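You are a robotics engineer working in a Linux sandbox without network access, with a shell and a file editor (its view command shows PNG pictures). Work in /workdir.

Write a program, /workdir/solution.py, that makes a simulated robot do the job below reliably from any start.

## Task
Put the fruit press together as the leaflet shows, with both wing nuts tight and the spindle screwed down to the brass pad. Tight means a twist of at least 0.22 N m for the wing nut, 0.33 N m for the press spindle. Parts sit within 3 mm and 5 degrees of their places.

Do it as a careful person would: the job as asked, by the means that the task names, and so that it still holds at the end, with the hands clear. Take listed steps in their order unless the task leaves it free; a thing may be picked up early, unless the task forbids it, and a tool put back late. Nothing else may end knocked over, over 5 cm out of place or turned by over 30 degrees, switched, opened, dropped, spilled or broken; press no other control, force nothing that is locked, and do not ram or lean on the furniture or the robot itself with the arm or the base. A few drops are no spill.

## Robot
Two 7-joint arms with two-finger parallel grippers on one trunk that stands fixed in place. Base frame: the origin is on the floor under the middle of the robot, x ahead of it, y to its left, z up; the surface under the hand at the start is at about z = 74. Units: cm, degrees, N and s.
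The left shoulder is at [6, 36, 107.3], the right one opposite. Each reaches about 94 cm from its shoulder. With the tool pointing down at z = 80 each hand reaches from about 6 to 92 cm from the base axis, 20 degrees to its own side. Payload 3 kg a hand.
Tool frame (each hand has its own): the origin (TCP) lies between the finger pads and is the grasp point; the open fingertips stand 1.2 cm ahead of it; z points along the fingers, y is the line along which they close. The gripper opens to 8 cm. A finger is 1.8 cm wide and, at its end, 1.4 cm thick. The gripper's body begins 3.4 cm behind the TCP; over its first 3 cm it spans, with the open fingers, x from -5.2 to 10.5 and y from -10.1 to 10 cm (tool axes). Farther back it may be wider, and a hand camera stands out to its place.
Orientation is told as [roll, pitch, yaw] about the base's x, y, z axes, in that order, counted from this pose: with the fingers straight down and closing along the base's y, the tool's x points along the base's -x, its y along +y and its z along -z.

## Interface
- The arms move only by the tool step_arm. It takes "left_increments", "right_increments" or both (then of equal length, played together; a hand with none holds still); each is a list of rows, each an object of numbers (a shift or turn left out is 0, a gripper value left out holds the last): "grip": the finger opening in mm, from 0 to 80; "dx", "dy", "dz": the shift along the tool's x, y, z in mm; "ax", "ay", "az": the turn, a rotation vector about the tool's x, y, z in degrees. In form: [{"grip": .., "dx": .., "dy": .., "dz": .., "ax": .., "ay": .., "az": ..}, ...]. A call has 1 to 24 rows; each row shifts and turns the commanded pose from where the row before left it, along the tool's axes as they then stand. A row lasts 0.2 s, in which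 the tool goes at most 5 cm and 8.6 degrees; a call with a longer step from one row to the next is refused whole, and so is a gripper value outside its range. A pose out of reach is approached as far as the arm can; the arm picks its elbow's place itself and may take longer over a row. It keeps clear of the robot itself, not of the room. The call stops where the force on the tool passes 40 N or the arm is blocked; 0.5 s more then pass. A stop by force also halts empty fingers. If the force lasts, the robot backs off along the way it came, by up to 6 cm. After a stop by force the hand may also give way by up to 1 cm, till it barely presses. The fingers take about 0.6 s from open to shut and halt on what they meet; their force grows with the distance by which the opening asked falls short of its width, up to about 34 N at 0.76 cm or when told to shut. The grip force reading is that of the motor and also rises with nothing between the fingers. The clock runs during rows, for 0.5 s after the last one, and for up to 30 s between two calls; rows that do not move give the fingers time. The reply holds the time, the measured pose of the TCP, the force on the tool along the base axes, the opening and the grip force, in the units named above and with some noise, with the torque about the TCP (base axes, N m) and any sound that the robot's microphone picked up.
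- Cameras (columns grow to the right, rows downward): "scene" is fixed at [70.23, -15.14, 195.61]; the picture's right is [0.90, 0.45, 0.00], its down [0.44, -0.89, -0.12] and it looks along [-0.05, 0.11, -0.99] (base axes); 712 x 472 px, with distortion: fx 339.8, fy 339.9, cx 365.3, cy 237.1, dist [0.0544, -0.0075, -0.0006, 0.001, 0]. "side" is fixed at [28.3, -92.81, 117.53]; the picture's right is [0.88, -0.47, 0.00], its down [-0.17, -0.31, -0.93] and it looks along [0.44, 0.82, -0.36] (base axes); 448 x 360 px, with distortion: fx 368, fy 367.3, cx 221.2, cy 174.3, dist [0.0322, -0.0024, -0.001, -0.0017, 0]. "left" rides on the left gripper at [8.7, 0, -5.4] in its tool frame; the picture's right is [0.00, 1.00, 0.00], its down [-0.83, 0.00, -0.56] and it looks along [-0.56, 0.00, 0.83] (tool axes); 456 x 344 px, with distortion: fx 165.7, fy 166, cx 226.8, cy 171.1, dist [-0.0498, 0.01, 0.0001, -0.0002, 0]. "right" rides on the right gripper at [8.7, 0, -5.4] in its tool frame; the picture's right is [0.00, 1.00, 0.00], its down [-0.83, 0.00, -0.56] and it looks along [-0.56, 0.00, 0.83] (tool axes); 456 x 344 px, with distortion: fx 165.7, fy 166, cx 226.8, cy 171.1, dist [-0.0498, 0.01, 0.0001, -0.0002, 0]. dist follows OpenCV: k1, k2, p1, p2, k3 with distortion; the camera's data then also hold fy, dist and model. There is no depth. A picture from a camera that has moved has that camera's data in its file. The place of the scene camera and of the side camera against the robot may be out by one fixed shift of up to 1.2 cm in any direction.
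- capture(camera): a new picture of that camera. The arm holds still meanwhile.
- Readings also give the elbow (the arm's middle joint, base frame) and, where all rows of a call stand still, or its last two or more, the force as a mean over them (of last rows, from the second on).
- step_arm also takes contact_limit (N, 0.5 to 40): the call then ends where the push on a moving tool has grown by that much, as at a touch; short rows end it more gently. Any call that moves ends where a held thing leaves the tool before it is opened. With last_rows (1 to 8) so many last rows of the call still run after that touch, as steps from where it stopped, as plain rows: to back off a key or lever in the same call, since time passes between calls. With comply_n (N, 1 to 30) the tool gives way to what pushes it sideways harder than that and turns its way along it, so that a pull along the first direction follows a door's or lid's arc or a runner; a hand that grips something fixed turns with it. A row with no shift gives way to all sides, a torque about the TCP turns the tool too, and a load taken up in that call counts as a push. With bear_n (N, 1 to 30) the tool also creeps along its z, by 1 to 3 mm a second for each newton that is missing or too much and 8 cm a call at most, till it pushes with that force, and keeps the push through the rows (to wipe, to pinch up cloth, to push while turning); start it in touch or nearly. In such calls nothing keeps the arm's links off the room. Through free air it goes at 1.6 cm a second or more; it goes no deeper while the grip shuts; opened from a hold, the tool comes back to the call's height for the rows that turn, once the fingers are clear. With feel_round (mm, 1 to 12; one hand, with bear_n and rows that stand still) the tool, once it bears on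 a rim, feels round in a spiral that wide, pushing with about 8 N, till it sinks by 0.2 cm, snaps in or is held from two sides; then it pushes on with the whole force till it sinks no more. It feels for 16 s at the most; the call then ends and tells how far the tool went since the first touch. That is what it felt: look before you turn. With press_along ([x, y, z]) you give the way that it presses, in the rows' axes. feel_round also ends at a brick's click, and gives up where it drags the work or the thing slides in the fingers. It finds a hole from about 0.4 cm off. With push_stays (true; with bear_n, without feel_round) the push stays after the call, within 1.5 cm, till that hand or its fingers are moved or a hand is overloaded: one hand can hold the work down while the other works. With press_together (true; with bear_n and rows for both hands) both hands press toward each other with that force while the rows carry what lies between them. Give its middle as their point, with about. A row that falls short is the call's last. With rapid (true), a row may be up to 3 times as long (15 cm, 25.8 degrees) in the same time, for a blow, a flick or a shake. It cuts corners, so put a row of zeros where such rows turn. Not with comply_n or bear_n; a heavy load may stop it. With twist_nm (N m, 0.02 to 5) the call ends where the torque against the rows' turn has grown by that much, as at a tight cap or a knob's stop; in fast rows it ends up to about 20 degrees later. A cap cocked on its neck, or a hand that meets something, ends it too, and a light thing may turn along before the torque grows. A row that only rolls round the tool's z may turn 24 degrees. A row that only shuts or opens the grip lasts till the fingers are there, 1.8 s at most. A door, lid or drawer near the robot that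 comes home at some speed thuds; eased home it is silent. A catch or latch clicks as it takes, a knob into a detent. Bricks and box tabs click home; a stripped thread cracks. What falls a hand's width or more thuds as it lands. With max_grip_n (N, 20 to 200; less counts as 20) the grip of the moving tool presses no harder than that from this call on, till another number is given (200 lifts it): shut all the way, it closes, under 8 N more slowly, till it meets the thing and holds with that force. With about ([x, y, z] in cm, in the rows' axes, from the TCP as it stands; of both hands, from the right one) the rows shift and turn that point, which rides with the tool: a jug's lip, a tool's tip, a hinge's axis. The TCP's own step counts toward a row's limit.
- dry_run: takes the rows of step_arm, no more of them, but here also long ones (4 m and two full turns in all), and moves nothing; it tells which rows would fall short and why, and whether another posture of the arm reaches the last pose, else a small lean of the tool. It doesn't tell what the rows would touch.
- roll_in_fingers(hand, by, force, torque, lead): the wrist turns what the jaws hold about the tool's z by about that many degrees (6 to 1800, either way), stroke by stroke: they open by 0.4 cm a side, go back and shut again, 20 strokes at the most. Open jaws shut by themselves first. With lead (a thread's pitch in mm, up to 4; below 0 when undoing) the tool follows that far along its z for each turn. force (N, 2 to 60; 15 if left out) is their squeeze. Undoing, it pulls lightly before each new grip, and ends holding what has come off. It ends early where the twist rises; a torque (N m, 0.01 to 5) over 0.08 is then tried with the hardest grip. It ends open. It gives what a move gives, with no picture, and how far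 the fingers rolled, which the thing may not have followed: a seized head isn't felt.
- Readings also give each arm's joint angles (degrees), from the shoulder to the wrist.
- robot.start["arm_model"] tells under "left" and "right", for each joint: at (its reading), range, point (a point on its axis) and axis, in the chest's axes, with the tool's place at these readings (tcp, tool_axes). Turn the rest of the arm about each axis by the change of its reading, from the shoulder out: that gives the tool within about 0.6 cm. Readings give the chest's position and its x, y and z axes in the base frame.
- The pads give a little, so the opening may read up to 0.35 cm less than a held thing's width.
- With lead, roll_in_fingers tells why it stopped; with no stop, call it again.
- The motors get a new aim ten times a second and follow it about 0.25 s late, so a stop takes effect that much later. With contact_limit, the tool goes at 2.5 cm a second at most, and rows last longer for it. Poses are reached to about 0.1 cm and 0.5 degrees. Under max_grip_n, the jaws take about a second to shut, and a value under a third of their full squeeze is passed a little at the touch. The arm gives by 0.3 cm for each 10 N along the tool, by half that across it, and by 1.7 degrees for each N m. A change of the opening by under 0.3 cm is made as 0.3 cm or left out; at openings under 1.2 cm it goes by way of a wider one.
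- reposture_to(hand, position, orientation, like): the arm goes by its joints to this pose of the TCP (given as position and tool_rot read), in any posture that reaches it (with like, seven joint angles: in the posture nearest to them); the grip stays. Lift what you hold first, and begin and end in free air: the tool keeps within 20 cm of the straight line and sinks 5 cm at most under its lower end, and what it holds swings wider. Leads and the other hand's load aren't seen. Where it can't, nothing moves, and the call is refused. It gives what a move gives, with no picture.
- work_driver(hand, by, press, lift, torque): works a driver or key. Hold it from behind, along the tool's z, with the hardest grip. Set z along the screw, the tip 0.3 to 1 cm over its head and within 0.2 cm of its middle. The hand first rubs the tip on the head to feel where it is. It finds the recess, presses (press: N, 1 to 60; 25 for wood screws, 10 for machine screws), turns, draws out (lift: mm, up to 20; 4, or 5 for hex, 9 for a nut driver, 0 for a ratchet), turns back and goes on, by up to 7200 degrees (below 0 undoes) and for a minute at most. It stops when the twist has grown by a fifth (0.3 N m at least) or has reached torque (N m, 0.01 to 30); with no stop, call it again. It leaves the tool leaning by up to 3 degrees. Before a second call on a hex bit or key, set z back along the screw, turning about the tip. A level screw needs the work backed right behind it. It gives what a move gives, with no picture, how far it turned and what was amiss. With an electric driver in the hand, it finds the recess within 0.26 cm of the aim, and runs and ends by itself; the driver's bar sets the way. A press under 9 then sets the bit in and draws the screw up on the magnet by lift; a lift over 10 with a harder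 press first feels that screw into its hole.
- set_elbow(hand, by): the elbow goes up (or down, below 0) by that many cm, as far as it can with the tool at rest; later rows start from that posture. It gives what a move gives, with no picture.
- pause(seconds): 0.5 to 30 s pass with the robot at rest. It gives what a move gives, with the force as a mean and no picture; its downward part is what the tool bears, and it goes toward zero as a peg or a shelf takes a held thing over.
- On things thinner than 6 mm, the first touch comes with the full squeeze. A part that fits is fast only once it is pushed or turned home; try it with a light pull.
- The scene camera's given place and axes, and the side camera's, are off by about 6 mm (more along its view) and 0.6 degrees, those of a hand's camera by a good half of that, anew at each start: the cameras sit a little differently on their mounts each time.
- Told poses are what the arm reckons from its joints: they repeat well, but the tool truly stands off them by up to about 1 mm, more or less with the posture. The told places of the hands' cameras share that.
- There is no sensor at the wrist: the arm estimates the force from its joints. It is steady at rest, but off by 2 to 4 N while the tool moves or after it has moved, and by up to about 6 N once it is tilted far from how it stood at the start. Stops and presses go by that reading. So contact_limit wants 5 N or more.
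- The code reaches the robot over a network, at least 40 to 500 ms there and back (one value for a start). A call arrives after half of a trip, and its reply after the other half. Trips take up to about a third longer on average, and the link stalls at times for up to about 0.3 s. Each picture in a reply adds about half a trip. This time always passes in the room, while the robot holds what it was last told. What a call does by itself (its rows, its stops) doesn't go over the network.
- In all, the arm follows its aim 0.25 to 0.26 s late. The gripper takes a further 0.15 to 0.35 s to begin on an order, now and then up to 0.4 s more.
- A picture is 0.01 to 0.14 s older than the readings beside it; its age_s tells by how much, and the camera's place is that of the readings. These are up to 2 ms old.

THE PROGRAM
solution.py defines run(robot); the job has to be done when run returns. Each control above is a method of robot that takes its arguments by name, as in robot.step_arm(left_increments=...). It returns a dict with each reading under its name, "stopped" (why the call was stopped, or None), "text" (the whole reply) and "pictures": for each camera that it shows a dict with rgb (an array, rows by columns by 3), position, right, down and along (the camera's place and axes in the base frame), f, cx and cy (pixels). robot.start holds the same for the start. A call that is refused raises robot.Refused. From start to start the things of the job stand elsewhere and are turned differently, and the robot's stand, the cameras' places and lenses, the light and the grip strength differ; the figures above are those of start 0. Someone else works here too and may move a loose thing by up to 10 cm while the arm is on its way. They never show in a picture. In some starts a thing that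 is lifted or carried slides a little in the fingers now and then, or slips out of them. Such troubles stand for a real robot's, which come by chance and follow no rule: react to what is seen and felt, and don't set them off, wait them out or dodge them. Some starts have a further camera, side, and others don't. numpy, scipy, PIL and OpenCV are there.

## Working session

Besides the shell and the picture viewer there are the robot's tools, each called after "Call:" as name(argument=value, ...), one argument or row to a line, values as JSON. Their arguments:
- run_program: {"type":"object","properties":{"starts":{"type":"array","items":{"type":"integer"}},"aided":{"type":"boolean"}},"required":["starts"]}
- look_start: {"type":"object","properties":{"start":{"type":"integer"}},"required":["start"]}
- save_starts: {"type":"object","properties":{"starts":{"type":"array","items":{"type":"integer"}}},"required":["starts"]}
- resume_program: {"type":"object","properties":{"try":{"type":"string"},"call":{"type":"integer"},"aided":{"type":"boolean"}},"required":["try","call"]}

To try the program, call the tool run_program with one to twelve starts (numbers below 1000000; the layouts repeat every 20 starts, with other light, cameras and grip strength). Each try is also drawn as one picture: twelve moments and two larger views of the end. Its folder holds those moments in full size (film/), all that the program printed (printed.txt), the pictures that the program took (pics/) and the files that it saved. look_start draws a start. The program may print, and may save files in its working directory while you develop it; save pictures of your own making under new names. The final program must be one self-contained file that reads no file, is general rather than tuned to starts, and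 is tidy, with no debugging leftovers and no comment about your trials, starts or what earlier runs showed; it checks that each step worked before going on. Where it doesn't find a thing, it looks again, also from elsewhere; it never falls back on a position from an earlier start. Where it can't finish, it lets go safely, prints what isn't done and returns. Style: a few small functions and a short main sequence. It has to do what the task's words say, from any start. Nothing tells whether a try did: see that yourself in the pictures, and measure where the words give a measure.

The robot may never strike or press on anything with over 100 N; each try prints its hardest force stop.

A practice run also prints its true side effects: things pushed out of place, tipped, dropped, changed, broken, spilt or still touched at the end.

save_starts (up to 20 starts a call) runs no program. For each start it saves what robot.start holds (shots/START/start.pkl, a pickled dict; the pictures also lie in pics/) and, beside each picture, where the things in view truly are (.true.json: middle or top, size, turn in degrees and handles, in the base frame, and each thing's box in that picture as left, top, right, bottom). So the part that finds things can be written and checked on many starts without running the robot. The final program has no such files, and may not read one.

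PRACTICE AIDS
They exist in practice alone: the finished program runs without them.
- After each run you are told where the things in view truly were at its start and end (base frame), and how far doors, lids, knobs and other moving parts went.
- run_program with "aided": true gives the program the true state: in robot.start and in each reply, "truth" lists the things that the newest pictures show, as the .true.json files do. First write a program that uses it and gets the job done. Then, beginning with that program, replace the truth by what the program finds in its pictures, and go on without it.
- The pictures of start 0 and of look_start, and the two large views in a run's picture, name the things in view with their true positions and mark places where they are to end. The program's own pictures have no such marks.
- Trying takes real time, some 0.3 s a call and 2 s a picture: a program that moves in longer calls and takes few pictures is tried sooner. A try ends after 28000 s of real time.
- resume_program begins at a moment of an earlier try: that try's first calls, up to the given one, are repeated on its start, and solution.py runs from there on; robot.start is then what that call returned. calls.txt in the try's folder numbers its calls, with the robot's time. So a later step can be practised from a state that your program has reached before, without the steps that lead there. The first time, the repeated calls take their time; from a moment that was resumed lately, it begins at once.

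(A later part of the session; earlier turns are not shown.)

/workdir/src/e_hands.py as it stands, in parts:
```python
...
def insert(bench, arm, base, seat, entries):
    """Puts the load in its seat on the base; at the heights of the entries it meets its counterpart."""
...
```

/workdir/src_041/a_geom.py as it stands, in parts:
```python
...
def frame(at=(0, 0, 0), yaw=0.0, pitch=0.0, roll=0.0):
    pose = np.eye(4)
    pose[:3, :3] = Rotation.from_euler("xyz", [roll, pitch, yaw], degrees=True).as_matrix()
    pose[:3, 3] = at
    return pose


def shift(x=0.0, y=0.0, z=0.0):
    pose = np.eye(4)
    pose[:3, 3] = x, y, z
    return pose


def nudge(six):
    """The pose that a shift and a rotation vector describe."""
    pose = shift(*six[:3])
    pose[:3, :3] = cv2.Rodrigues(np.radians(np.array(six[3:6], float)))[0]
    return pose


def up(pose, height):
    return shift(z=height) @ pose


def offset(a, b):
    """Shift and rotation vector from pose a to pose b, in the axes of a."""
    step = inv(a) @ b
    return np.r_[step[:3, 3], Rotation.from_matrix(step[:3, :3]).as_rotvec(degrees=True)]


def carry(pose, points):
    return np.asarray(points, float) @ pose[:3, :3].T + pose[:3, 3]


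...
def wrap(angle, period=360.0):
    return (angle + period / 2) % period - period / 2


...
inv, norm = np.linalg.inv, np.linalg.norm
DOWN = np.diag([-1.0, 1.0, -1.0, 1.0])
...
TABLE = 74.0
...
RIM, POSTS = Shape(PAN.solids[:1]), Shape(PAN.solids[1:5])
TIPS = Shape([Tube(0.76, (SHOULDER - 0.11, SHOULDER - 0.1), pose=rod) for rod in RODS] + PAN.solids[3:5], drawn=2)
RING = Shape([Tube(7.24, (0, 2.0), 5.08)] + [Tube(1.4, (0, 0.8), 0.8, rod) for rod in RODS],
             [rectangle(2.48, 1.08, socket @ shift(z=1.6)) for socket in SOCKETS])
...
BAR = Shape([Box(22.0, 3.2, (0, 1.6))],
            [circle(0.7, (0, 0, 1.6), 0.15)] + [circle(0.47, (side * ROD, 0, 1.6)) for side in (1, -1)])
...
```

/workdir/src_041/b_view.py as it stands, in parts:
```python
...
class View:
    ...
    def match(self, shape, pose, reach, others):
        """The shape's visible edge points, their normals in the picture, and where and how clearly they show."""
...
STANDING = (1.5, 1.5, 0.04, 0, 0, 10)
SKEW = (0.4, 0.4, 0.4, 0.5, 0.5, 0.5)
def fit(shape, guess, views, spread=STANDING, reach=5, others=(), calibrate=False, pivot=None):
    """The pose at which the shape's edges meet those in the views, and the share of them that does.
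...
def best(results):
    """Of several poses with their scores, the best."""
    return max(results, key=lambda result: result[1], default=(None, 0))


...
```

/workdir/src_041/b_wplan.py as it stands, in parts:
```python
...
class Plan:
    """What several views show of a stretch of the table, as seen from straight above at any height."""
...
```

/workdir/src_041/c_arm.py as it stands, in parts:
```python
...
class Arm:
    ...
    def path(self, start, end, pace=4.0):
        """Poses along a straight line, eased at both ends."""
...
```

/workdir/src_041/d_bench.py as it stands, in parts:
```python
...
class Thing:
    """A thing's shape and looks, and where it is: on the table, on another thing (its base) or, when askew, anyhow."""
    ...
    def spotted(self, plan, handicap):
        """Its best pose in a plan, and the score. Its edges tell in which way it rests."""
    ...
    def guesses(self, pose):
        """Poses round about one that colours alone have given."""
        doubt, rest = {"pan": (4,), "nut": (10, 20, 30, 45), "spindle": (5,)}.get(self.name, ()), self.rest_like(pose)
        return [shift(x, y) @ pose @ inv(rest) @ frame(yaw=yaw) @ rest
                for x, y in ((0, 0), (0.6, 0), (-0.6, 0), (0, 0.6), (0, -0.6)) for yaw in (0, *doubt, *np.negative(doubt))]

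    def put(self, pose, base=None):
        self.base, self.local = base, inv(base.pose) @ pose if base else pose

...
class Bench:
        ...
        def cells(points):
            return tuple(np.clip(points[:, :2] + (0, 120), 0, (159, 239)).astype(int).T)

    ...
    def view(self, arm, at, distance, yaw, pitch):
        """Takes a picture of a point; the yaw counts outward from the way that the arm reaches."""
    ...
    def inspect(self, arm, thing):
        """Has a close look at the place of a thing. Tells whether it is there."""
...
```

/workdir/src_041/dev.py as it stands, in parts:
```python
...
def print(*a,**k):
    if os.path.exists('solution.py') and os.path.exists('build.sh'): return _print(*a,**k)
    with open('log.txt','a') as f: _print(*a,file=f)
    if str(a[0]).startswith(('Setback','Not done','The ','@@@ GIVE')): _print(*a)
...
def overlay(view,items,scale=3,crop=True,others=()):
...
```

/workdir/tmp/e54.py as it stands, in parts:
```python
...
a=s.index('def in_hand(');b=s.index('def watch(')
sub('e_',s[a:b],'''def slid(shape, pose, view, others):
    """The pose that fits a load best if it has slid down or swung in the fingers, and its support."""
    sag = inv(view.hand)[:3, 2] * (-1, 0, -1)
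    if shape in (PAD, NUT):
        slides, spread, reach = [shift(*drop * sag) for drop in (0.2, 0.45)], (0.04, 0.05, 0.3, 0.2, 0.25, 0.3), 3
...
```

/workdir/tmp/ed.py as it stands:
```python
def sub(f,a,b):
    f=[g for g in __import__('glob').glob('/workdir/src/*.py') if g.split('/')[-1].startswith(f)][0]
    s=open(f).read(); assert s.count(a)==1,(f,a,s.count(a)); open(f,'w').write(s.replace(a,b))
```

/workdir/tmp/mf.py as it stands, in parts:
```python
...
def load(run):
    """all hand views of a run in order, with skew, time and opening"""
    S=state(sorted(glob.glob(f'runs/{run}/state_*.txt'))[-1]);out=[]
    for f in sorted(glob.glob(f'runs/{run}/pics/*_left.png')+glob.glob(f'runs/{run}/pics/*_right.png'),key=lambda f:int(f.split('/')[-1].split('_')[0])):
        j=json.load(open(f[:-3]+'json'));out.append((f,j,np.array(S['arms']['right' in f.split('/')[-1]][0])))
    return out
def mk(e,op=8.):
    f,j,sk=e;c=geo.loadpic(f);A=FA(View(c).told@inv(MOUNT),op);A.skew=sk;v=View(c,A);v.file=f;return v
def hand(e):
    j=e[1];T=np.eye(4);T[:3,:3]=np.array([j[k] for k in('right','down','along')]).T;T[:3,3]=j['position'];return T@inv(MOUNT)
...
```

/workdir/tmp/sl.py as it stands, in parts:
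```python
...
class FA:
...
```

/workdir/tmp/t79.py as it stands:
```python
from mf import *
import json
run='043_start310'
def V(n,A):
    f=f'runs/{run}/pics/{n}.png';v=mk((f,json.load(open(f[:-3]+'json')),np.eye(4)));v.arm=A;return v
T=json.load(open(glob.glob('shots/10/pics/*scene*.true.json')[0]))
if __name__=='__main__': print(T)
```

```bash
cd /workdir && cat > tmp/t80.py <<'E'
from t79 import *
for f in glob.glob('shots/10/pics/*.true.json'):
    print(f,[(t['name'],t.get('centre'),t.get('yaw')) for t in json.load(open(f))['things'] if 'stave' not in t['name']])
pan=frame((60.3,-5,74),-91)@shift(y=1.15);print(six(pan))
L=FA(np.eye(4),8.);R=FA(np.eye(4),8.)
vl=[V(n+'_left',L) for n in '081 084 088 091 099 103 106 111'.split()]
for g in (frame((67.6,21.1,74),101),frame((68.4,22,74),101)):
    L.skew=np.eye(4)
    p,s=fit(RING,g,vl,reach=8,calibrate=True);print('left',six(p),s,offset(np.eye(4),L.skew))
    print([round(fit(RING,p,[v],(.01,.01,.01,0,0,.01),2)[1],2) for v in vl])
rods=[V(n+'_left',L) for n in '128 133 154 157 179 183'.split()]
for k in range(3):
    p,s=fit(TIPS,pan,rods[2*k:2*k+2],reach=6);print(six(p),s)
ims=[overlay(v,[(TIPS,pan),(RIM,pan)],2,False) for v in rods[:2]]
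cv2.imwrite('tmp/a.png',np.hstack(ims))
E
python3 tmp/t80.py
```

```text
shots/10/pics/000_side.true.json [('press pan', [60.3, -5.0, 82.9], -91.0), ('socket ring', [67.6, 21.1, 75.0], 101.0), ('top hoop', [71.5, -29.7, 74.7], 168.0), ('beech ram', [66.5, -55.5, 79.4], 170.0)]
shots/10/pics/000_scene.true.json [('press pan', [60.3, -5.0, 82.9], -91.0), ('socket ring', [67.6, 21.1, 75.0], 101.0), ('top hoop', [71.5, -29.7, 74.7], 168.0), ('beech ram', [66.5, -55.5, 79.4], 170.0)]
shots/10/pics/000_right.true.json [('press pan', [60.3, -5.0, 82.9], -91.0), ('socket ring', [67.6, 21.1, 75.0], 101.0), ('top hoop', [71.5, -29.7, 74.7], 168.0), ('beech ram', [66.5, -55.5, 79.4], 170.0)]
shots/10/pics/000_left.true.json [('press pan', [60.3, -5.0, 82.9], -91.0), ('socket ring', [67.6, 21.1, 75.0], 101.0), ('top hoop', [71.5, -29.7, 74.7], 168.0), ('beech ram', [66.5, -55.5, 79.4], 170.0)]
[ 61.45  -5.02  74.     0.     0.   -91.  ]
left [ 67.47  21.15  74.01   0.     0.   100.83] 0.9308951732936424 [ 0.51  0.   -0.01 -0.1  -0.09 -0.09]
[np.float64(0.85), np.float64(0.9), np.float64(0.95), np.float64(0.85), np.float64(0.96), np.float64(0.96), np.float64(0.96), np.float64(0.97)]
left [ 67.69  21.12  74.07   0.     0.   100.86] 0.6527187765505522 [ 0.23  0.07 -0.   -0.32  0.21 -0.09]
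[np.float64(0.84), np.float64(0.9), np.float64(0.95), np.float64(0.86), np.float64(0.91), np.float64(0.96), np.float64(0.3), np.float64(0.25)]
[ 61.22  -4.99  74.     0.     0.   -90.78] 0.6190476190476191
[ 61.21  -4.84  73.99   0.     0.   -90.67] 0.6349206349206349
[ 61.2   -4.79  73.99   0.     0.   -90.62] 0.6031746031746031
```

View /workdir/tmp/a.png

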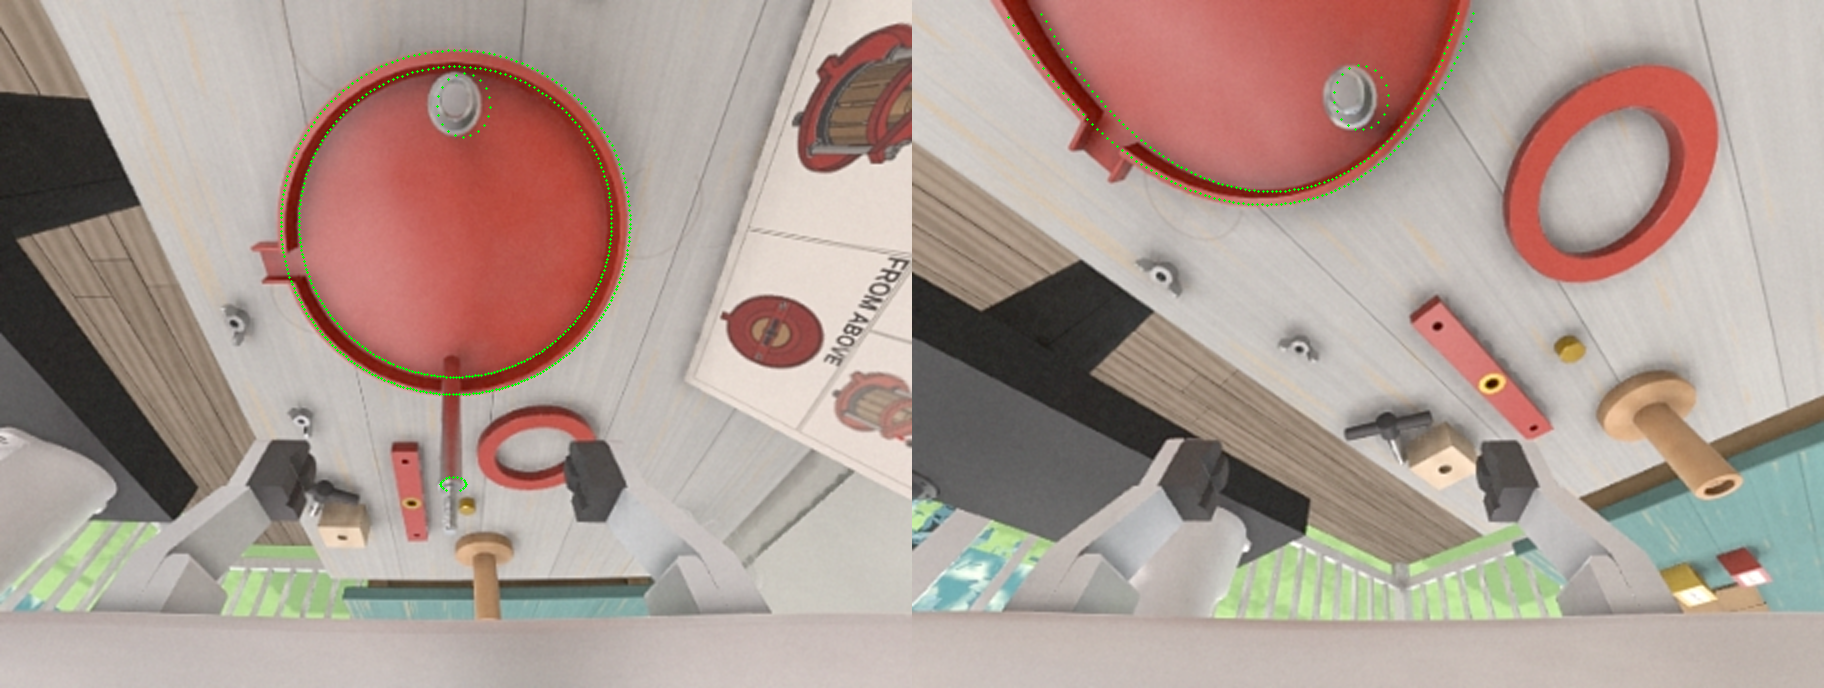

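```bash
cd /workdir && cat > tmp/t81.py <<'E'
from mf import *
import json,multiprocessing as mp,time
def views(run,side):
    fs=sorted(glob.glob(f'runs/{run}/pics/*_{side}.png'),key=lambda f:int(f.split('/')[-1].split('_')[0]))
    E=[(f,json.load(open(f[:-3]+'json')),np.eye(4)) for f in fs]
    H=[six(hand(e)@DOWN) for e in E]
    # second overview: 4 high views, then inspect(s), then 4 close views
    ov=[i for i in range(1,len(E)-3) if abs(H[i][0]-52)<.6 and abs(abs(H[i][1])-44)<.6 and abs(H[i][2]-105)<.6]
    i=ov[1]
    k=next(k for k in range(i+5,len(E)) if abs(wrap(H[k+1][5]-H[k][5],360))>50 and abs(H[k+2][4]+15)<17 and abs(wrap(H[k+3][5]-H[k+2][5],360))>80)
    return E[i:i+4],E[k-1],E[k:k+4]
def setup(run,side,extra=np.zeros(6)):
    O,I,C=views(run,side);A=FA(np.eye(4),8.)
    def m(e):
        v=mk(e);v.arm=A;v.told=v.told@inv(nudge(extra));return v
    O,I,C=list(map(m,O)),m(I),list(map(m,C))
    th=Thing("ring",RING,"dark",180) if side=='left' else Thing("bar",BAR,"red",180)
    # as inspect does
    at=carry(I.told,(0,0,18));pl=Plan([I],at,20);pose,sc=th.spotted(pl,np.zeros(pl.cells.shape[:-1]))
    th.put(pose)
    g=best(fit(th.shape,g,[I],(1.5,1.5,.6,0,0,10),6) for g in [pose,*th.guesses(pose)])[0]
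    return A,th,up(g,TABLE-g[2,3]),O+C
def old(A,th,g,V):
    A.skew=np.eye(4);p,s=fit(th.shape,g,V,reach=8,calibrate=True);return p,s
def per(th,p,V): return np.array([fit(th.shape,p,[v],(.001,.001,.001,0,0,0),1.5)[1] for v in V])
def one(a):
    try:
        A,th,g,V=setup(*a);t=time.time();p,s=old(A,th,g,V);t=time.time()-t
        return a,offset(np.eye(4),A.skew),round(s,2),per(th,p,V),round(t,1)
    except Exception as ex: return a,repr(ex)
runs=[r.split('/')[1] for r in sorted(glob.glob('runs/04[03]_start*'))]
if __name__=='__main__':
    for r in mp.Pool(4).map(one,[(r,s) for r in runs for s in('left','right')]):print(*r)
E
python3 tmp/t81.py
```

```text
('040_start306', 'left') [-0.17  0.44 -0.76 -0.55 -0.17 -0.06] 0.9 [0.87 0.91 0.9  0.84 0.94 0.92 0.94 0.89] 4.0
('040_start306', 'right') [ 0.06 -0.39 -0.68  0.08  0.02  0.02] 0.99 [0.96 1.   0.96 1.   1.   1.   1.   1.  ] 1.5
('040_start307', 'left') [ 0.37 -0.01 -0.05  0.27 -0.18  0.23] 0.92 [0.88 0.91 0.9  0.86 0.95 0.96 0.93 0.94] 4.3
('040_start307', 'right') [ 0.02 -0.07 -0.21 -0.31 -0.23 -0.05] 0.93 [1.   0.87 0.84 1.   1.   1.   0.98 0.76] 1.7
('040_start311', 'left') [ 0.28 -0.22  0.49  0.41  0.22  0.03] 0.93 [0.88 0.92 0.89 0.88 0.97 0.95 0.97 0.96] 3.4
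('040_start311', 'right') [ 0.17 -0.06 -0.12  0.11  0.13  0.13] 0.88 [1.   0.68 0.72 0.96 1.   0.74 1.   0.98] 1.5
('040_start314', 'left') [ 0.51 -0.05  0.66 -0.15  0.29  0.24] 0.93 [0.9  0.92 0.92 0.86 0.96 0.94 0.96 0.95] 3.6
('040_start314', 'right') [-0.05 -0.13  0.02 -0.19  0.05  0.31] 0.94 [0.97 0.   0.94 0.99 1.   1.   1.   0.71] 1.5
('043_start301', 'left') [ 0.19  0.16 -0.04 -0.13 -0.08  0.02] 0.9 [0.83 0.91 0.85 0.81 0.96 0.94 0.91 0.94] 4.1
('043_start301', 'right') [ 0.55 -0.25  0.12  0.03  0.32 -0.23] 0.67 [0.96 0.69 0.93 0.98 1.   0.72 0.04 0.04] 1.5
('043_start302', 'left') [ 0.21  0.02  0.17 -0.08  0.01 -0.04] 0.94 [0.92 0.91 0.95 0.86 0.97 0.97 0.95 0.95] 4.3
('043_start302', 'right') [-0.09  0.18 -0.72 -0.09  0.11  0.41] 0.96 [1.   0.97 0.9  1.   1.   0.98 1.   0.85] 1.7
('043_start310', 'left') [ 0.51  0.   -0.01 -0.1  -0.09 -0.09] 0.93 [0.85 0.9  0.95 0.86 0.96 0.96 0.96 0.97] 3.4
('043_start310', 'right') [ 0.13 -0.43 -0.87  0.02 -0.13 -0.04] 0.67 [1.   0.98 0.7  1.   0.98 0.35 0.04 0.32] 1.8
('043_start312', 'left') [ 0.11 -0.08 -0.22 -0.28  0.03 -0.25] 0.9 [0.84 0.88 0.89 0.85 0.94 0.89 0.94 0.92] 3.5
('043_start312', 'right') [-0.12 -0.16  0.35 -0.02 -0.14  0.23] 0.97 [0.99 0.93 0.9  1.   0.99 1.   0.98 0.97] 1.4
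('043_start313', 'left') [ 0.03 -0.19 -0.09  0.04  0.15  0.03] 0.92 [0.87 0.9  0.91 0.83 0.96 0.94 0.96 0.95] 3.5
('043_start313', 'right') [-0.21  0.19 -0.08 -0.13  0.28 -0.06] 0.93 [1.   0.78 0.96 1.   0.99 0.98 0.99 0.73] 1.6
('043_start315', 'left') [-0.18 -0.03 -0.43  0.16  0.06 -0.08] 0.92 [0.88 0.91 0.91 0.88 0.95 0.94 0.95 0.93] 4.3
('043_start315', 'right') [-0.05  0.1  -0.17  0.03  0.03  0.5 ] 0.87 [0.94 0.   0.21 0.94 1.   0.75 0.99 0.73] 0.9
('043_start316', 'left') [-0.   -0.18  0.7  -0.36  0.23  0.09] 0.91 [0.87 0.89 0.93 0.87 0.95 0.93 0.95 0.93] 4.3
('043_start316', 'right') [-0.12  0.12 -0.17 -0.01  0.38  0.69] 0.96 [0.99 1.   0.99 0.98 1.   0.79 1.   0.97] 0.9
('043_start326', 'left') [-0.03  0.12 -0.25 -0.01  0.26 -0.32] 0.92 [0.84 0.9  0.89 0.86 0.95 0.95 0.98 0.92] 3.5
('043_start326', 'right') [ 0.44 -0.17 -0.1  -0.03 -0.13 -0.25] 0.99 [0.97 1.   0.96 1.   1.   1.   1.   0.98] 1.5
```

```bash
cd /workdir && cp -r src src_043 && cat tmp/ed.py && python3 - <<'E'
import sys;sys.path.insert(0,'tmp')
from ed import sub
sub('b_v','''def fit(shape, guess, views, spread=STANDING, reach=5, others=(), calibrate=False, pivot=None):
    """The pose at which the shape's edges meet those in the views, and the share of them that does.
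    The spread counts in the axes of the pivot. With calibrate, the camera's error on its mount is found as well."""
    arm, x = views[0].arm, np.zeros(12)
    pivot = guess if pivot is None else pivot
    rest = inv(pivot) @ guess
    spread = np.r_[spread, np.multiply(SKEW, calibrate)].astype(float)
    if calibrate:
        x[6:] = offset(np.eye(4), arm.skew)
    for radius in [*np.geomspace(reach, 1.5, 2 + int(reach / 1.3)), 1.5]:
        matches = [view.match(shape, pivot @ nudge(x) @ rest, radius, others) for view in views]
''','''def fit(shape, guess, views, spread=STANDING, reach=5, others=(), pivot=None, seen=()):
    """The pose at which the shape's edges meet those in the views, and the share of them that does. The spread counts in the
    axes of the pivot. Given the poses seen in each view alone, it finds the camera's error on its mount as well."""
    arm, x, calibrate = views[0].arm, np.zeros(12), bool(seen)
    pivot = guess if pivot is None else pivot
    rest = inv(pivot) @ guess
    spread = np.r_[spread, np.multiply(SKEW, calibrate)].astype(float)
    for radius in [*np.geomspace(reach, 1.5, 2 + int(reach / 1.3)), 1.5]:
        poses, seen = seen or [pivot @ nudge(x) @ rest] * len(views), ()
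        matches = [view.match(shape, pose, radius, others) for view, pose in zip(views, poses)]
''')
E
cat > tmp/t82.py <<'E'
from t81 import *
def new(A,th,g,V,reach=4):
    A.skew=np.eye(4)
    seen=[best(fit(th.shape,q,[v],(1.5,1.5,.6,0,0,3),6) for q in th.guesses(g))[0] for v in V]
    return fit(th.shape,g,V,reach=reach,seen=seen)
def one(a):
    out=[];rng=np.random.default_rng(abs(hash(a[0][-3:]))%1000+len(a[1]))
    for k in range(4):
        ex=np.zeros(6) if k==0 else np.r_[rng.normal(0,.35,3),rng.normal(0,.3,3)]
        try:
            A,th,g,V=setup(*a,ex);t=time.time();p,s=new(A,th,g,V);t=time.time()-t
            sk=offset(np.eye(4),inv(nudge(ex))@A.skew)
            if k==0: s0=sk;out.append(f'{a} {sk} {s:.2f} {per(th,p,V)} {t:.0f}s')
            else: out.append(f'      tot {offset(np.eye(4),A.skew)[:3]} d {sk-s0} {s:.2f}')
        except Exception as e: out.append(repr(e))
    return '\n'.join(out)
if __name__=='__main__':
    for r in mp.Pool(4).map(one,[(r,s) for r in runs for s in('left','right')],1):print(r)
E
time OMP_NUM_THREADS=1 python3 tmp/t82.py
```

```text
def sub(f,a,b):
    f=[g for g in __import__('glob').glob('/workdir/src/*.py') if g.split('/')[-1].startswith(f)][0]
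    s=open(f).read(); assert s.count(a)==1,(f,a,s.count(a)); open(f,'w').write(s.replace(a,b))
('040_start306', 'left') [-0.17  0.44 -0.76 -0.55 -0.17 -0.06] 0.90 [0.87 0.91 0.9  0.84 0.94 0.92 0.94 0.89] 13s
      tot [-0.21  0.06 -0.69] d [-0.  0. -0.  0.  0.  0.] 0.90
      tot [-0.18  1.02 -1.03] d [ 0. -0.  0. -0. -0. -0.] 0.90
      tot [ 0.06  0.28 -0.7 ] d [ 0.  0. -0.  0. -0.  0.] 0.90
('040_start306', 'right') [ 0.06 -0.39 -0.68  0.08  0.02  0.02] 0.99 [0.96 1.   0.96 1.   1.   1.   1.   1.  ] 7s
      tot [ 0.9  -0.39 -0.62] d [-0.  0. -0. -0.  0. -0.] 0.99
      tot [ 0.24 -0.87 -0.44] d [-0.  0. -0.  0.  0. -0.] 0.99
      tot [-0.2  -0.25 -0.89] d [ 0. -0.  0. -0. -0. -0.] 0.99
('040_start307', 'left') [ 0.37 -0.01 -0.05  0.27 -0.18  0.23] 0.92 [0.88 0.91 0.9  0.86 0.95 0.96 0.93 0.94] 17s
      tot [-0.15  0.25 -0.11] d [ 0. -0.  0.  0.  0. -0.] 0.92
      tot [ 0.92 -0.59 -0.13] d [-0.  0. -0.  0.  0.  0.] 0.92
      tot [ 0.44 -0.16  0.12] d [-0.  0. -0.  0.  0. -0.] 0.92
('040_start307', 'right') [ 0.02 -0.07 -0.21 -0.31 -0.23 -0.05] 0.93 [1.   0.87 0.84 1.   1.   1.   0.98 0.76] 6s
      tot [-0.4  -0.26 -0.29] d [ 0. -0. -0. -0. -0. -0.] 0.93
      tot [ 0.12 -0.04  0.18] d [-0.  0. -0.  0.  0. -0.] 0.93
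      tot [-0.29 -0.69 -0.51] d [-0.  0.  0.  0.  0.  0.] 0.93
('040_start311', 'left') [ 0.28 -0.22  0.49  0.41  0.22  0.03] 0.93 [0.88 0.92 0.89 0.88 0.97 0.95 0.97 0.96] 10s
      tot [ 0.4  -0.17  0.5 ] d [-0. -0.  0. -0.  0. -0.] 0.93
      tot [-0.21 -0.72  0.99] d [ 0.  0. -0.  0. -0. -0.] 0.93
      tot [ 0.16 -0.5   0.29] d [-0.36  0.28  0.03  0.13 -0.07 -0.  ] 0.71
('040_start311', 'right') [ 0.17 -0.06 -0.12  0.11  0.13  0.13] 0.88 [1.   0.68 0.72 0.96 1.   0.74 1.   0.98] 4s
      tot [ 0.67 -0.05 -0.26] d [ 0. -0.  0. -0. -0.  0.] 0.88
      tot [0.24 0.09 0.44] d [ 0. -0. -0. -0. -0.  0.] 0.88
      tot [ 0.52 -0.19 -0.14] d [-0.  0. -0.  0.  0.  0.] 0.88
('040_start314', 'left') [ 0.51 -0.05  0.66 -0.15  0.29  0.24] 0.93 [0.9  0.92 0.92 0.86 0.96 0.94 0.96 0.95] 11s
      tot [0.81 0.3  0.88] d [-0.  0. -0.  0.  0.  0.] 0.93
      tot [0.06 0.   0.69] d [ 0.  0. -0.  0. -0.  0.] 0.93
      tot [0.68 0.12 0.77] d [-0. -0.  0. -0.  0. -0.] 0.93
('040_start314', 'right') [-0.05 -0.13  0.02 -0.19  0.05  0.31] 0.94 [0.97 0.   0.94 0.99 1.   1.   1.   0.71] 3s
      tot [ 0.27 -1.01  0.13] d [-0.  0. -0.  0.  0.  0.] 0.94
      tot [-0.24  0.7  -0.32] d [ 0. -0.  0. -0. -0. -0.] 0.94
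      tot [ 0.29 -0.41 -0.41] d [-0.  0.  0.  0.  0.  0.] 0.94
('043_start301', 'left') [ 0.19  0.16 -0.04 -0.13 -0.08  0.02] 0.90 [0.83 0.91 0.85 0.81 0.96 0.94 0.91 0.94] 11s
      tot [ 0.45 -0.62  0.33] d [-0.  0. -0.  0.  0.  0.] 0.90
      tot [ 0.33  0.73 -0.19] d [ 0. -0.  0. -0. -0. -0.] 0.90
      tot [ 0.94  0.2  -0.16] d [-0. -0.  0. -0.  0. -0.] 0.90
('043_start301', 'right') [ 0.55 -0.25  0.12  0.03  0.32 -0.23] 0.67 [0.96 0.69 0.93 0.98 1.   0.72 0.04 0.04] 4s
      tot [ 0.72 -0.04  1.13] d [0.25 1.01 0.35 0.27 0.16 0.04] 0.66
      tot [ 0.06 -0.46  0.32] d [ 0.  0. -0.  0. -0. -0.] 0.67
      tot [ 0.24 -0.24  0.94] d [-0.51 -0.9  -0.15 -0.31 -0.19 -0.  ] 0.65
('043_start302', 'left') [ 0.21  0.02  0.17 -0.08  0.01 -0.04] 0.94 [0.92 0.91 0.95 0.86 0.97 0.97 0.95 0.95] 10s
      tot [-0.06  0.48  0.26] d [-0. -0.  0. -0.  0. -0.] 0.94
      tot [0.17 0.04 0.29] d [ 0. -0.  0. -0. -0. -0.] 0.94
      tot [ 0.62 -0.27  0.77] d [-0.  0. -0.  0.  0.  0.] 0.94
('043_start302', 'right') [-0.09  0.18 -0.72 -0.09  0.11  0.41] 0.96 [1.   0.97 0.9  1.   1.   0.98 1.   0.85] 5s
      tot [-0.05  0.43 -0.77] d [ 0. -0.  0. -0. -0.  0.] 0.96
      tot [-0.42 -0.09 -0.39] d [-0.  0. -0.  0.  0. -0.] 0.96
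      tot [-0.45  0.16 -1.23] d [ 0. -0.  0. -0. -0.  0.] 0.96
('043_start310', 'left') [ 0.51  0.   -0.01 -0.1  -0.09 -0.09] 0.93 [0.85 0.9  0.95 0.86 0.96 0.96 0.96 0.97] 10s
      tot [ 0.83 -0.88  0.12] d [-0.  0. -0.  0.  0.  0.] 0.93
      tot [ 0.32  0.83 -0.35] d [ 0. -0.  0. -0. -0. -0.] 0.93
      tot [ 0.85 -0.29 -0.44] d [-0. -0.  0.  0.  0.  0.] 0.93
('043_start310', 'right') [ 0.18 -0.33 -0.86  0.02 -0.1  -0.02] 0.67 [1.   0.98 0.7  1.   1.   0.38 0.03 0.31] 4s
      tot [ 0.66 -0.48 -1.11] d [-0.05 -0.1  -0.01  0.   -0.03 -0.01] 0.67
      tot [ 0.69 -0.29 -1.07] d [-0.24  0.01  0.01 -0.05  0.   -0.  ] 0.66
      tot [ 0.06 -0.4  -1.47] d [-0.    0.    0.01  0.01 -0.    0.  ] 0.67
('043_start312', 'left') [ 0.11 -0.08 -0.22 -0.28  0.03 -0.25] 0.90 [0.84 0.88 0.89 0.85 0.94 0.89 0.94 0.92] 9s
      tot [ 0.38 -0.24  0.15] d [ 0.  0. -0.  0. -0.  0.] 0.90
      tot [ 0.24 -0.04 -0.21] d [-0. -0.  0. -0.  0.  0.] 0.90
      tot [-0.63 -0.38 -0.36] d [ 0.  0. -0.  0. -0. -0.] 0.90
('043_start312', 'right') [-0.12 -0.16  0.35 -0.02 -0.14  0.23] 0.97 [0.99 0.93 0.9  1.   0.99 1.   0.98 0.97] 4s
      tot [-0.29  0.35  0.43] d [ 0.  0.  0.  0. -0.  0.] 0.97
      tot [-0.23 -0.21  0.34] d [-0.  0. -0.  0.  0. -0.] 0.97
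      tot [ 0.25 -0.38  0.84] d [-0.  0. -0.  0.  0.  0.] 0.97
('043_start313', 'left') [ 0.03 -0.19 -0.09  0.04  0.15  0.03] 0.92 [0.87 0.9  0.91 0.83 0.96 0.94 0.96 0.95] 11s
      tot [-0.47 -0.03  0.09] d [ 0.  0. -0.  0. -0. -0.] 0.92
      tot [-0.22 -0.31 -0.02] d [-0. -0.  0. -0.  0.  0.] 0.92
      tot [-0.06  0.16 -0.18] d [-0. -0.  0. -0.  0. -0.] 0.92
('043_start313', 'right') [-0.21  0.19 -0.08 -0.13  0.28 -0.06] 0.93 [1.   0.78 0.96 1.   0.99 0.98 0.99 0.73] 4s
      tot [ 0.04 -0.11 -0.18] d [ 0.  0.  0.  0. -0.  0.] 0.93
      tot [-0.61  0.32 -0.51] d [ 0. -0.  0.  0. -0. -0.] 0.93
      tot [-0.49  0.27 -0.19] d [-0. -0.  0. -0.  0. -0.] 0.93
('043_start315', 'left') [-0.18 -0.03 -0.43  0.16  0.06 -0.08] 0.92 [0.88 0.91 0.91 0.88 0.95 0.94 0.95 0.93] 10s
      tot [0.34 0.34 0.1 ] d [-0. -0. -0. -0.  0. -0.] 0.92
      tot [-0.13  0.08 -0.2 ] d [-0. -0. -0. -0.  0.  0.] 0.92
      tot [-0.24 -0.78 -0.42] d [ 0.  0. -0.  0. -0. -0.] 0.92
('043_start315', 'right') [-0.05  0.1  -0.17  0.03  0.03  0.5 ] 0.87 [0.94 0.   0.21 0.94 1.   0.75 0.99 0.73] 3s
      tot [-0.33  0.3  -0.37] d [-0.  0.  0.  0.  0. -0.] 0.87
      tot [ 0.06 -0.06 -0.69] d [-0.  0.  0.  0.  0. -0.] 0.87
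      tot [-0.27 -0.27 -0.18] d [ 0.  0. -0.  0. -0.  0.] 0.87
('043_start316', 'left') [-0.   -0.18  0.7  -0.36  0.23  0.09] 0.91 [0.87 0.89 0.93 0.87 0.95 0.93 0.95 0.93] 9s
      tot [ 0.43 -0.06  0.52] d [-0. -0.  0. -0.  0.  0.] 0.91
      tot [ 0.47 -0.25  0.83] d [-0. -0. -0. -0. -0.  0.] 0.91
      tot [ 0.38 -0.48  0.67] d [-0. -0.  0. -0.  0. -0.] 0.91
('043_start316', 'right') [-0.12  0.12 -0.17 -0.01  0.38  0.69] 0.96 [0.99 1.   0.99 0.98 1.   0.79 1.   0.97] 3s
      tot [ 0.56 -0.3  -0.15] d [-0.  0. -0.  0.  0.  0.] 0.96
      tot [ 0.26  0.27 -0.05] d [-0.  0. -0.  0.  0. -0.] 0.96
      tot [0.27 0.47 0.34] d [ 0.  0. -0.  0. -0.  0.] 0.96
('043_start326', 'left') [-0.03  0.12 -0.25 -0.01  0.26 -0.32] 0.92 [0.84 0.9  0.89 0.86 0.95 0.95 0.98 0.92] 9s
      tot [-0.37  0.88 -0.5 ] d [ 0. -0.  0. -0. -0. -0.] 0.92
      tot [-0.24  0.49 -0.67] d [-0.  0.  0.  0.  0. -0.] 0.92
      tot [-0.3   0.56 -0.11] d [ 0. -0.  0. -0. -0.  0.] 0.92
('043_start326', 'right') [ 0.44 -0.17 -0.1  -0.03 -0.14 -0.25] 0.99 [0.97 1.   0.96 1.   1.   1.   1.   0.98] 3s
      tot [ 0.64 -0.05 -0.44] d [-0. -0.  0.  0.  0.  0.] 0.99
      tot [ 0.   -0.63  0.12] d [ 0.  0. -0.  0. -0. -0.] 0.99
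      tot [ 0.78 -0.35 -0.04] d [-0.  0. -0. -0.  0. -0.] 0.99
real	3m38.530s
user	7m9.101s
sys	0m0.954s
```

```bash
cd /workdir && cat > tmp/t83.py <<'E'
from t82 import *
rows=[]
for r in ('043_start310','043_start301'):
    A,th,g,V=setup(r,'right');p,s=new(A,th,g,V);print(six(g),six(p),[v.file[-14:] for v in V])
    A.skew=np.eye(4)
    for v in V: 
        q,s=best(fit(th.shape,q,[v],(1.5,1.5,.6,0,0,3),6) for q in th.guesses(g));print(six(q),s)
    rows.append(np.hstack([overlay(v,[(BAR,g)],1,False) for v in V[4:]]))
cv2.imwrite('tmp/a.png',np.vstack(rows))
E
python3 tmp/t83.py; cat runs/043_start301/printed.txt
```

```text
[ 54.38 -31.74  74.     0.     0.    90.05] [ 53.96 -31.67  73.97   0.     0.    90.05] ['/044_right.png', '/047_right.png', '/051_right.png', '/054_right.png', '/062_right.png', '/067_right.png', '/072_right.png', '/076_right.png']
[ 54.48 -31.8   73.33   0.     0.    90.04] 1.0
[ 54.59 -31.82  73.32   0.     0.    90.01] 0.926530612244898
[ 54.59 -31.79  73.18   0.     0.    90.06] 0.7020408163265306
[ 54.49 -31.8   73.17   0.     0.    90.06] 1.0
[ 54.37 -31.75  73.23   0.     0.    90.05] 1.0
[ 54.19 -31.96  73.33   0.     0.    90.11] 0.7755102040816326
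[ 56.18 -34.94  73.27   0.     0.    90.58] 0.4775510204081633
[ 53.95 -29.45  74.1    0.     0.    90.18] 0.34285714285714286
[ 59.86 -27.    74.     0.     0.    89.73] [ 59.51 -26.4   74.     0.     0.    90.03] ['/045_right.png', '/050_right.png', '/055_right.png', '/059_right.png', '/067_right.png', '/072_right.png', '/076_right.png', '/081_right.png']
[ 59.81 -27.15  74.12   0.     0.    89.78] 0.9714285714285714
[ 59.76 -26.85  73.77   0.     0.    89.68] 0.8244897959183674
[ 59.6  -27.17  74.06   0.     0.    89.82] 0.9469387755102041
[ 59.67 -27.26  74.26   0.     0.    89.86] 0.9877551020408163
[ 59.87 -27.02  74.13   0.     0.    89.79] 1.0
[ 59.03 -26.84  74.24   0.     0.    89.65] 0.7148760330578512
[ 59.42 -26.1   74.04   0.     0.    89.99] 0.27755102040816326
[ 58.94 -25.45  73.61   0.     0.    89.83] 0.22857142857142856
Setback with the bar: the bar is not where it was.
The nut is tight at 0.66 N m, after 6.2 turns.
The nut is tight at 0.68 N m, after 6.0 turns.
The spindle is tight at 0.75 N m, after 4.0 turns.
The press is together.
```

View /workdir/tmp/a.png

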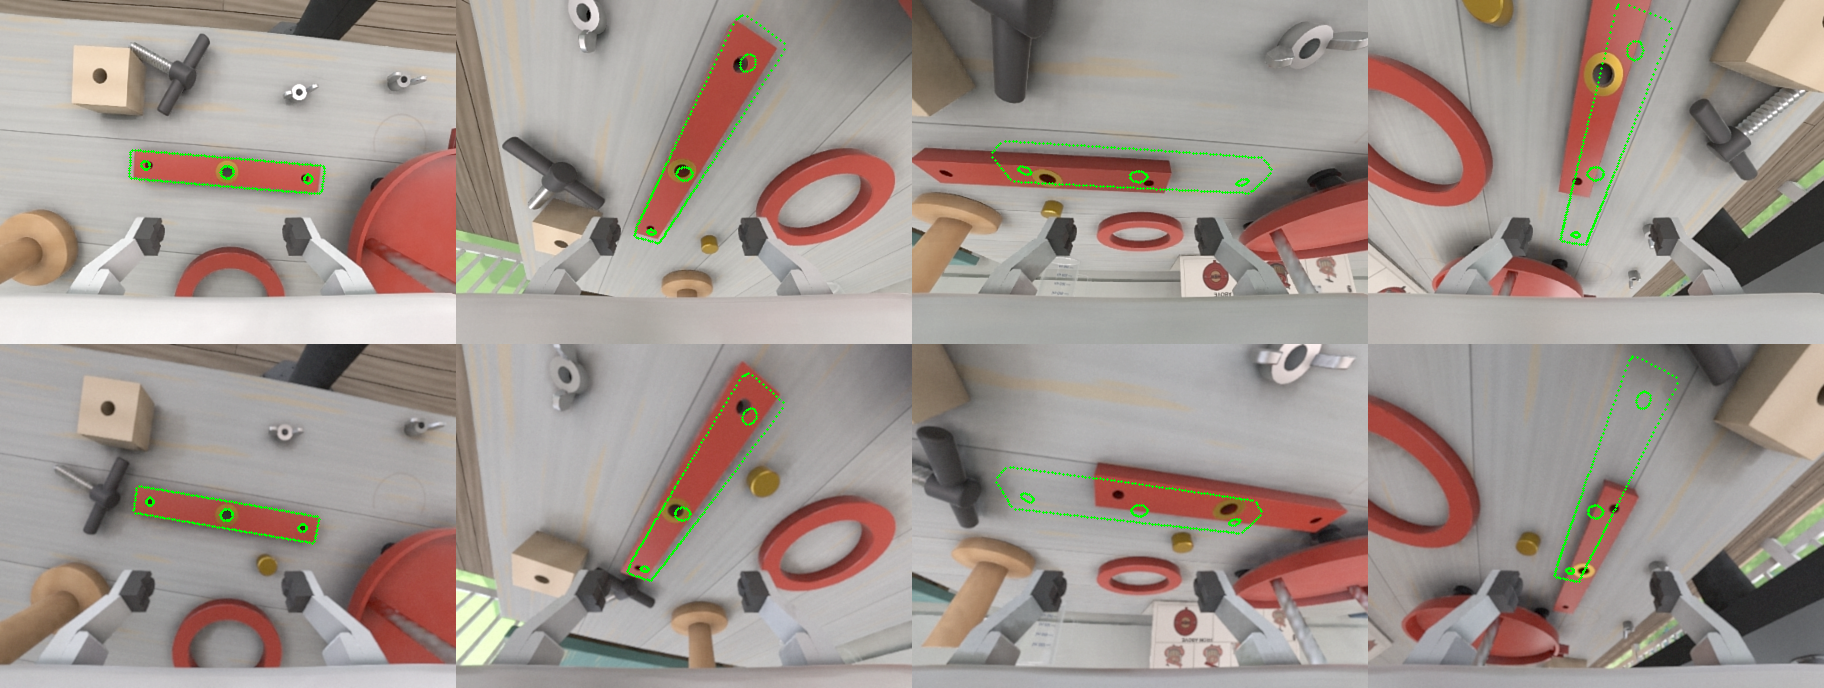

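```bash
cd /workdir && cat > tmp/t84.py <<'E'
from t82 import *
def one(a):
    out=[];rng=np.random.default_rng(a[2])
    for k in range(3):
        ex=np.r_[rng.normal(0,.35,3),rng.normal(0,.3,3)]
        A,th,g,V=setup(*a[:2],ex);A.skew=np.eye(4)
        S=[best(fit(th.shape,q,[v],(1.5,1.5,.6,0,0,3),6) for q in th.guesses(g)) for v in V]
        R=[]
        for reach in (4,8):
            A.skew=np.eye(4);p,s=fit(th.shape,g,V,reach=reach,seen=[q for q,_ in S]);R.append((round(s,2),per(th,p,V).min().round(2)))
        out.append(f'{a} {offset(np.eye(4),A.skew)[:3]} {np.array([s for _,s in S])} {np.array(R).ravel()}')
    return '\n'.join(out)
if __name__=='__main__':
    for r in mp.Pool(4).map(one,[(r,'left',k) for k,r in enumerate(['040_start311']*4+runs[:8])],1):print(r)
E
time OMP_NUM_THREADS=1 python3 tmp/t84.py
```

```text
('040_start311', 'left', 0) [ 0.32 -0.27  0.72] [0.88 0.92 0.89 0.87 0.96 0.95 0.96 0.96] [0.93 0.88 0.93 0.88]
('040_start311', 'left', 0) [0.73 0.11 0.25] [0.88 0.91 0.9  0.83 0.97 0.95 0.97 0.96] [0.93 0.88 0.93 0.88]
('040_start311', 'left', 0) [-0.54 -0.3   0.06] [0.88 0.92 0.9  0.87 0.97 0.96 0.97 0.96] [0.93 0.87 0.93 0.87]
('040_start311', 'left', 1) [0.4  0.07 0.61] [0.88 0.92 0.89 0.88 0.96 0.95 0.97 0.96] [0.93 0.88 0.93 0.88]
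('040_start311', 'left', 1) [ 0.09 -0.02  0.62] [0.88 0.92 0.89 0.87 0.96 0.95 0.96 0.96] [0.93 0.88 0.93 0.88]
('040_start311', 'left', 1) [ 0.02 -0.28  0.32] [0.88 0.93 0.9  0.87 0.96 0.96 0.96 0.95] [0.93 0.87 0.93 0.87]
('040_start311', 'left', 2) [ 0.35 -0.4   0.35] [0.88 0.93 0.89 0.87 0.96 0.92 0.97 0.96] [0.93 0.88 0.93 0.88]
('040_start311', 'left', 2) [0.17 0.05 0.59] [0.88 0.92 0.89 0.88 0.96 0.95 0.97 0.96] [0.93 0.88 0.93 0.88]
('040_start311', 'left', 2) [ 0.16 -0.5   0.65] [0.88 0.93 0.9  0.88 0.96 0.96 0.97 0.96] [0.93 0.87 0.93 0.87]
('040_start311', 'left', 3) [ 0.99 -1.12  0.64] [0.87 0.91 0.89 0.75 0.97 0.22 0.97 0.19] [0.66 0.14 0.93 0.88]
('040_start311', 'left', 3) [-0.43 -0.32  0.18] [0.88 0.92 0.89 0.86 0.93 0.86 0.82 0.23] [0.93 0.87 0.93 0.87]
('040_start311', 'left', 3) [ 0.18 -0.46  0.12] [0.88 0.92 0.89 0.87 0.96 0.96 0.97 0.96] [0.93 0.87 0.93 0.87]
('040_start306', 'left', 4) [-0.39  0.39 -0.18] [0.81 0.91 0.91 0.75 0.94 0.91 0.95 0.89] [0.9  0.84 0.9  0.84]
('040_start306', 'left', 4) [-0.39  0.49 -1.33] [0.75 0.91 0.9  0.77 0.94 0.91 0.95 0.46] [0.9  0.84 0.9  0.84]
('040_start306', 'left', 4) [-0.05  0.63 -1.28] [0.78 0.91 0.9  0.77 0.94 0.92 0.94 0.9 ] [0.9  0.84 0.9  0.84]
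('040_start307', 'left', 5) [ 0.09 -0.48 -0.14] [0.88 0.91 0.9  0.85 0.95 0.95 0.91 0.93] [0.92 0.86 0.92 0.86]
('040_start307', 'left', 5) [ 0.18 -0.29  0.21] [0.88 0.91 0.89 0.86 0.95 0.95 0.85 0.92] [0.92 0.86 0.92 0.86]
('040_start307', 'left', 5) [0.04 0.54 0.02] [0.88 0.92 0.9  0.86 0.95 0.96 0.95 0.94] [0.92 0.86 0.92 0.86]
('040_start311', 'left', 6) [ 0.65  0.4  -0.4 ] [0.88 0.93 0.88 0.78 0.96 0.92 0.97 0.95] [0.93 0.88 0.93 0.88]
('040_start311', 'left', 6) [0.51 0.3  0.59] [0.88 0.93 0.9  0.87 0.96 0.96 0.96 0.95] [0.93 0.87 0.93 0.87]
('040_start311', 'left', 6) [-0.01 -0.09  0.29] [0.88 0.92 0.89 0.88 0.96 0.89 0.94 0.91] [0.93 0.88 0.93 0.88]
('040_start314', 'left', 7) [0.51 0.05 0.57] [0.89 0.93 0.92 0.86 0.96 0.94 0.96 0.95] [0.93 0.86 0.93 0.86]
('040_start314', 'left', 7) [0.54 0.42 0.49] [0.9  0.93 0.92 0.86 0.96 0.93 0.94 0.36] [0.93 0.86 0.93 0.86]
('040_start314', 'left', 7) [ 0.54 -0.38  0.65] [0.89 0.92 0.92 0.86 0.96 0.94 0.96 0.96] [0.93 0.86 0.93 0.86]
('043_start301', 'left', 8) [-0.42 -0.3  -0.51] [0.83 0.92 0.85 0.81 0.96 0.94 0.91 0.91] [0.9  0.81 0.9  0.81]
('043_start301', 'left', 8) [-0.15  0.48  0.3 ] [0.83 0.92 0.85 0.76 0.96 0.94 0.89 0.94] [0.9  0.81 0.9  0.81]
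('043_start301', 'left', 8) [ 0.49  0.69 -0.26] [0.84 0.92 0.85 0.82 0.96 0.94 0.91 0.94] [0.9  0.81 0.9  0.81]
('043_start302', 'left', 9) [-0.07  0.11 -0.41] [0.92 0.92 0.95 0.87 0.97 0.97 0.95 0.95] [0.94 0.86 0.94 0.86]
('043_start302', 'left', 9) [0.36 0.11 0.03] [0.92 0.93 0.96 0.87 0.97 0.97 0.95 0.96] [0.94 0.85 0.94 0.85]
('043_start302', 'left', 9) [0.19 0.91 0.46] [0.92 0.92 0.95 0.78 0.97 0.97 0.95 0.37] [0.94 0.85 0.94 0.85]
('043_start310', 'left', 10) [ 0.13 -0.25 -0.28] [0.86 0.9  0.95 0.85 0.97 0.96 0.97 0.97] [0.93 0.85 0.93 0.85]
('043_start310', 'left', 10) [0.81 0.3  0.16] [0.76 0.9  0.95 0.83 0.96 0.96 0.97 0.97] [0.93 0.85 0.93 0.85]
('043_start310', 'left', 10) [ 0.39 -0.02 -0.35] [0.85 0.9  0.95 0.84 0.97 0.96 0.96 0.97] [0.93 0.85 0.93 0.85]
('043_start312', 'left', 11) [0.12 0.4  0.2 ] [0.82 0.88 0.89 0.85 0.94 0.89 0.94 0.92] [0.9  0.84 0.9  0.84]
('043_start312', 'left', 11) [ 0.31 -0.1   0.04] [0.83 0.88 0.9  0.86 0.94 0.87 0.92 0.9 ] [0.9  0.84 0.9  0.84]
('043_start312', 'left', 11) [ 0.35 -0.13 -0.36] [0.84 0.88 0.89 0.86 0.94 0.9  0.94 0.92] [0.9  0.84 0.9  0.84]
real	2m39.202s
user	5m14.014s
sys	0m0.716s
```

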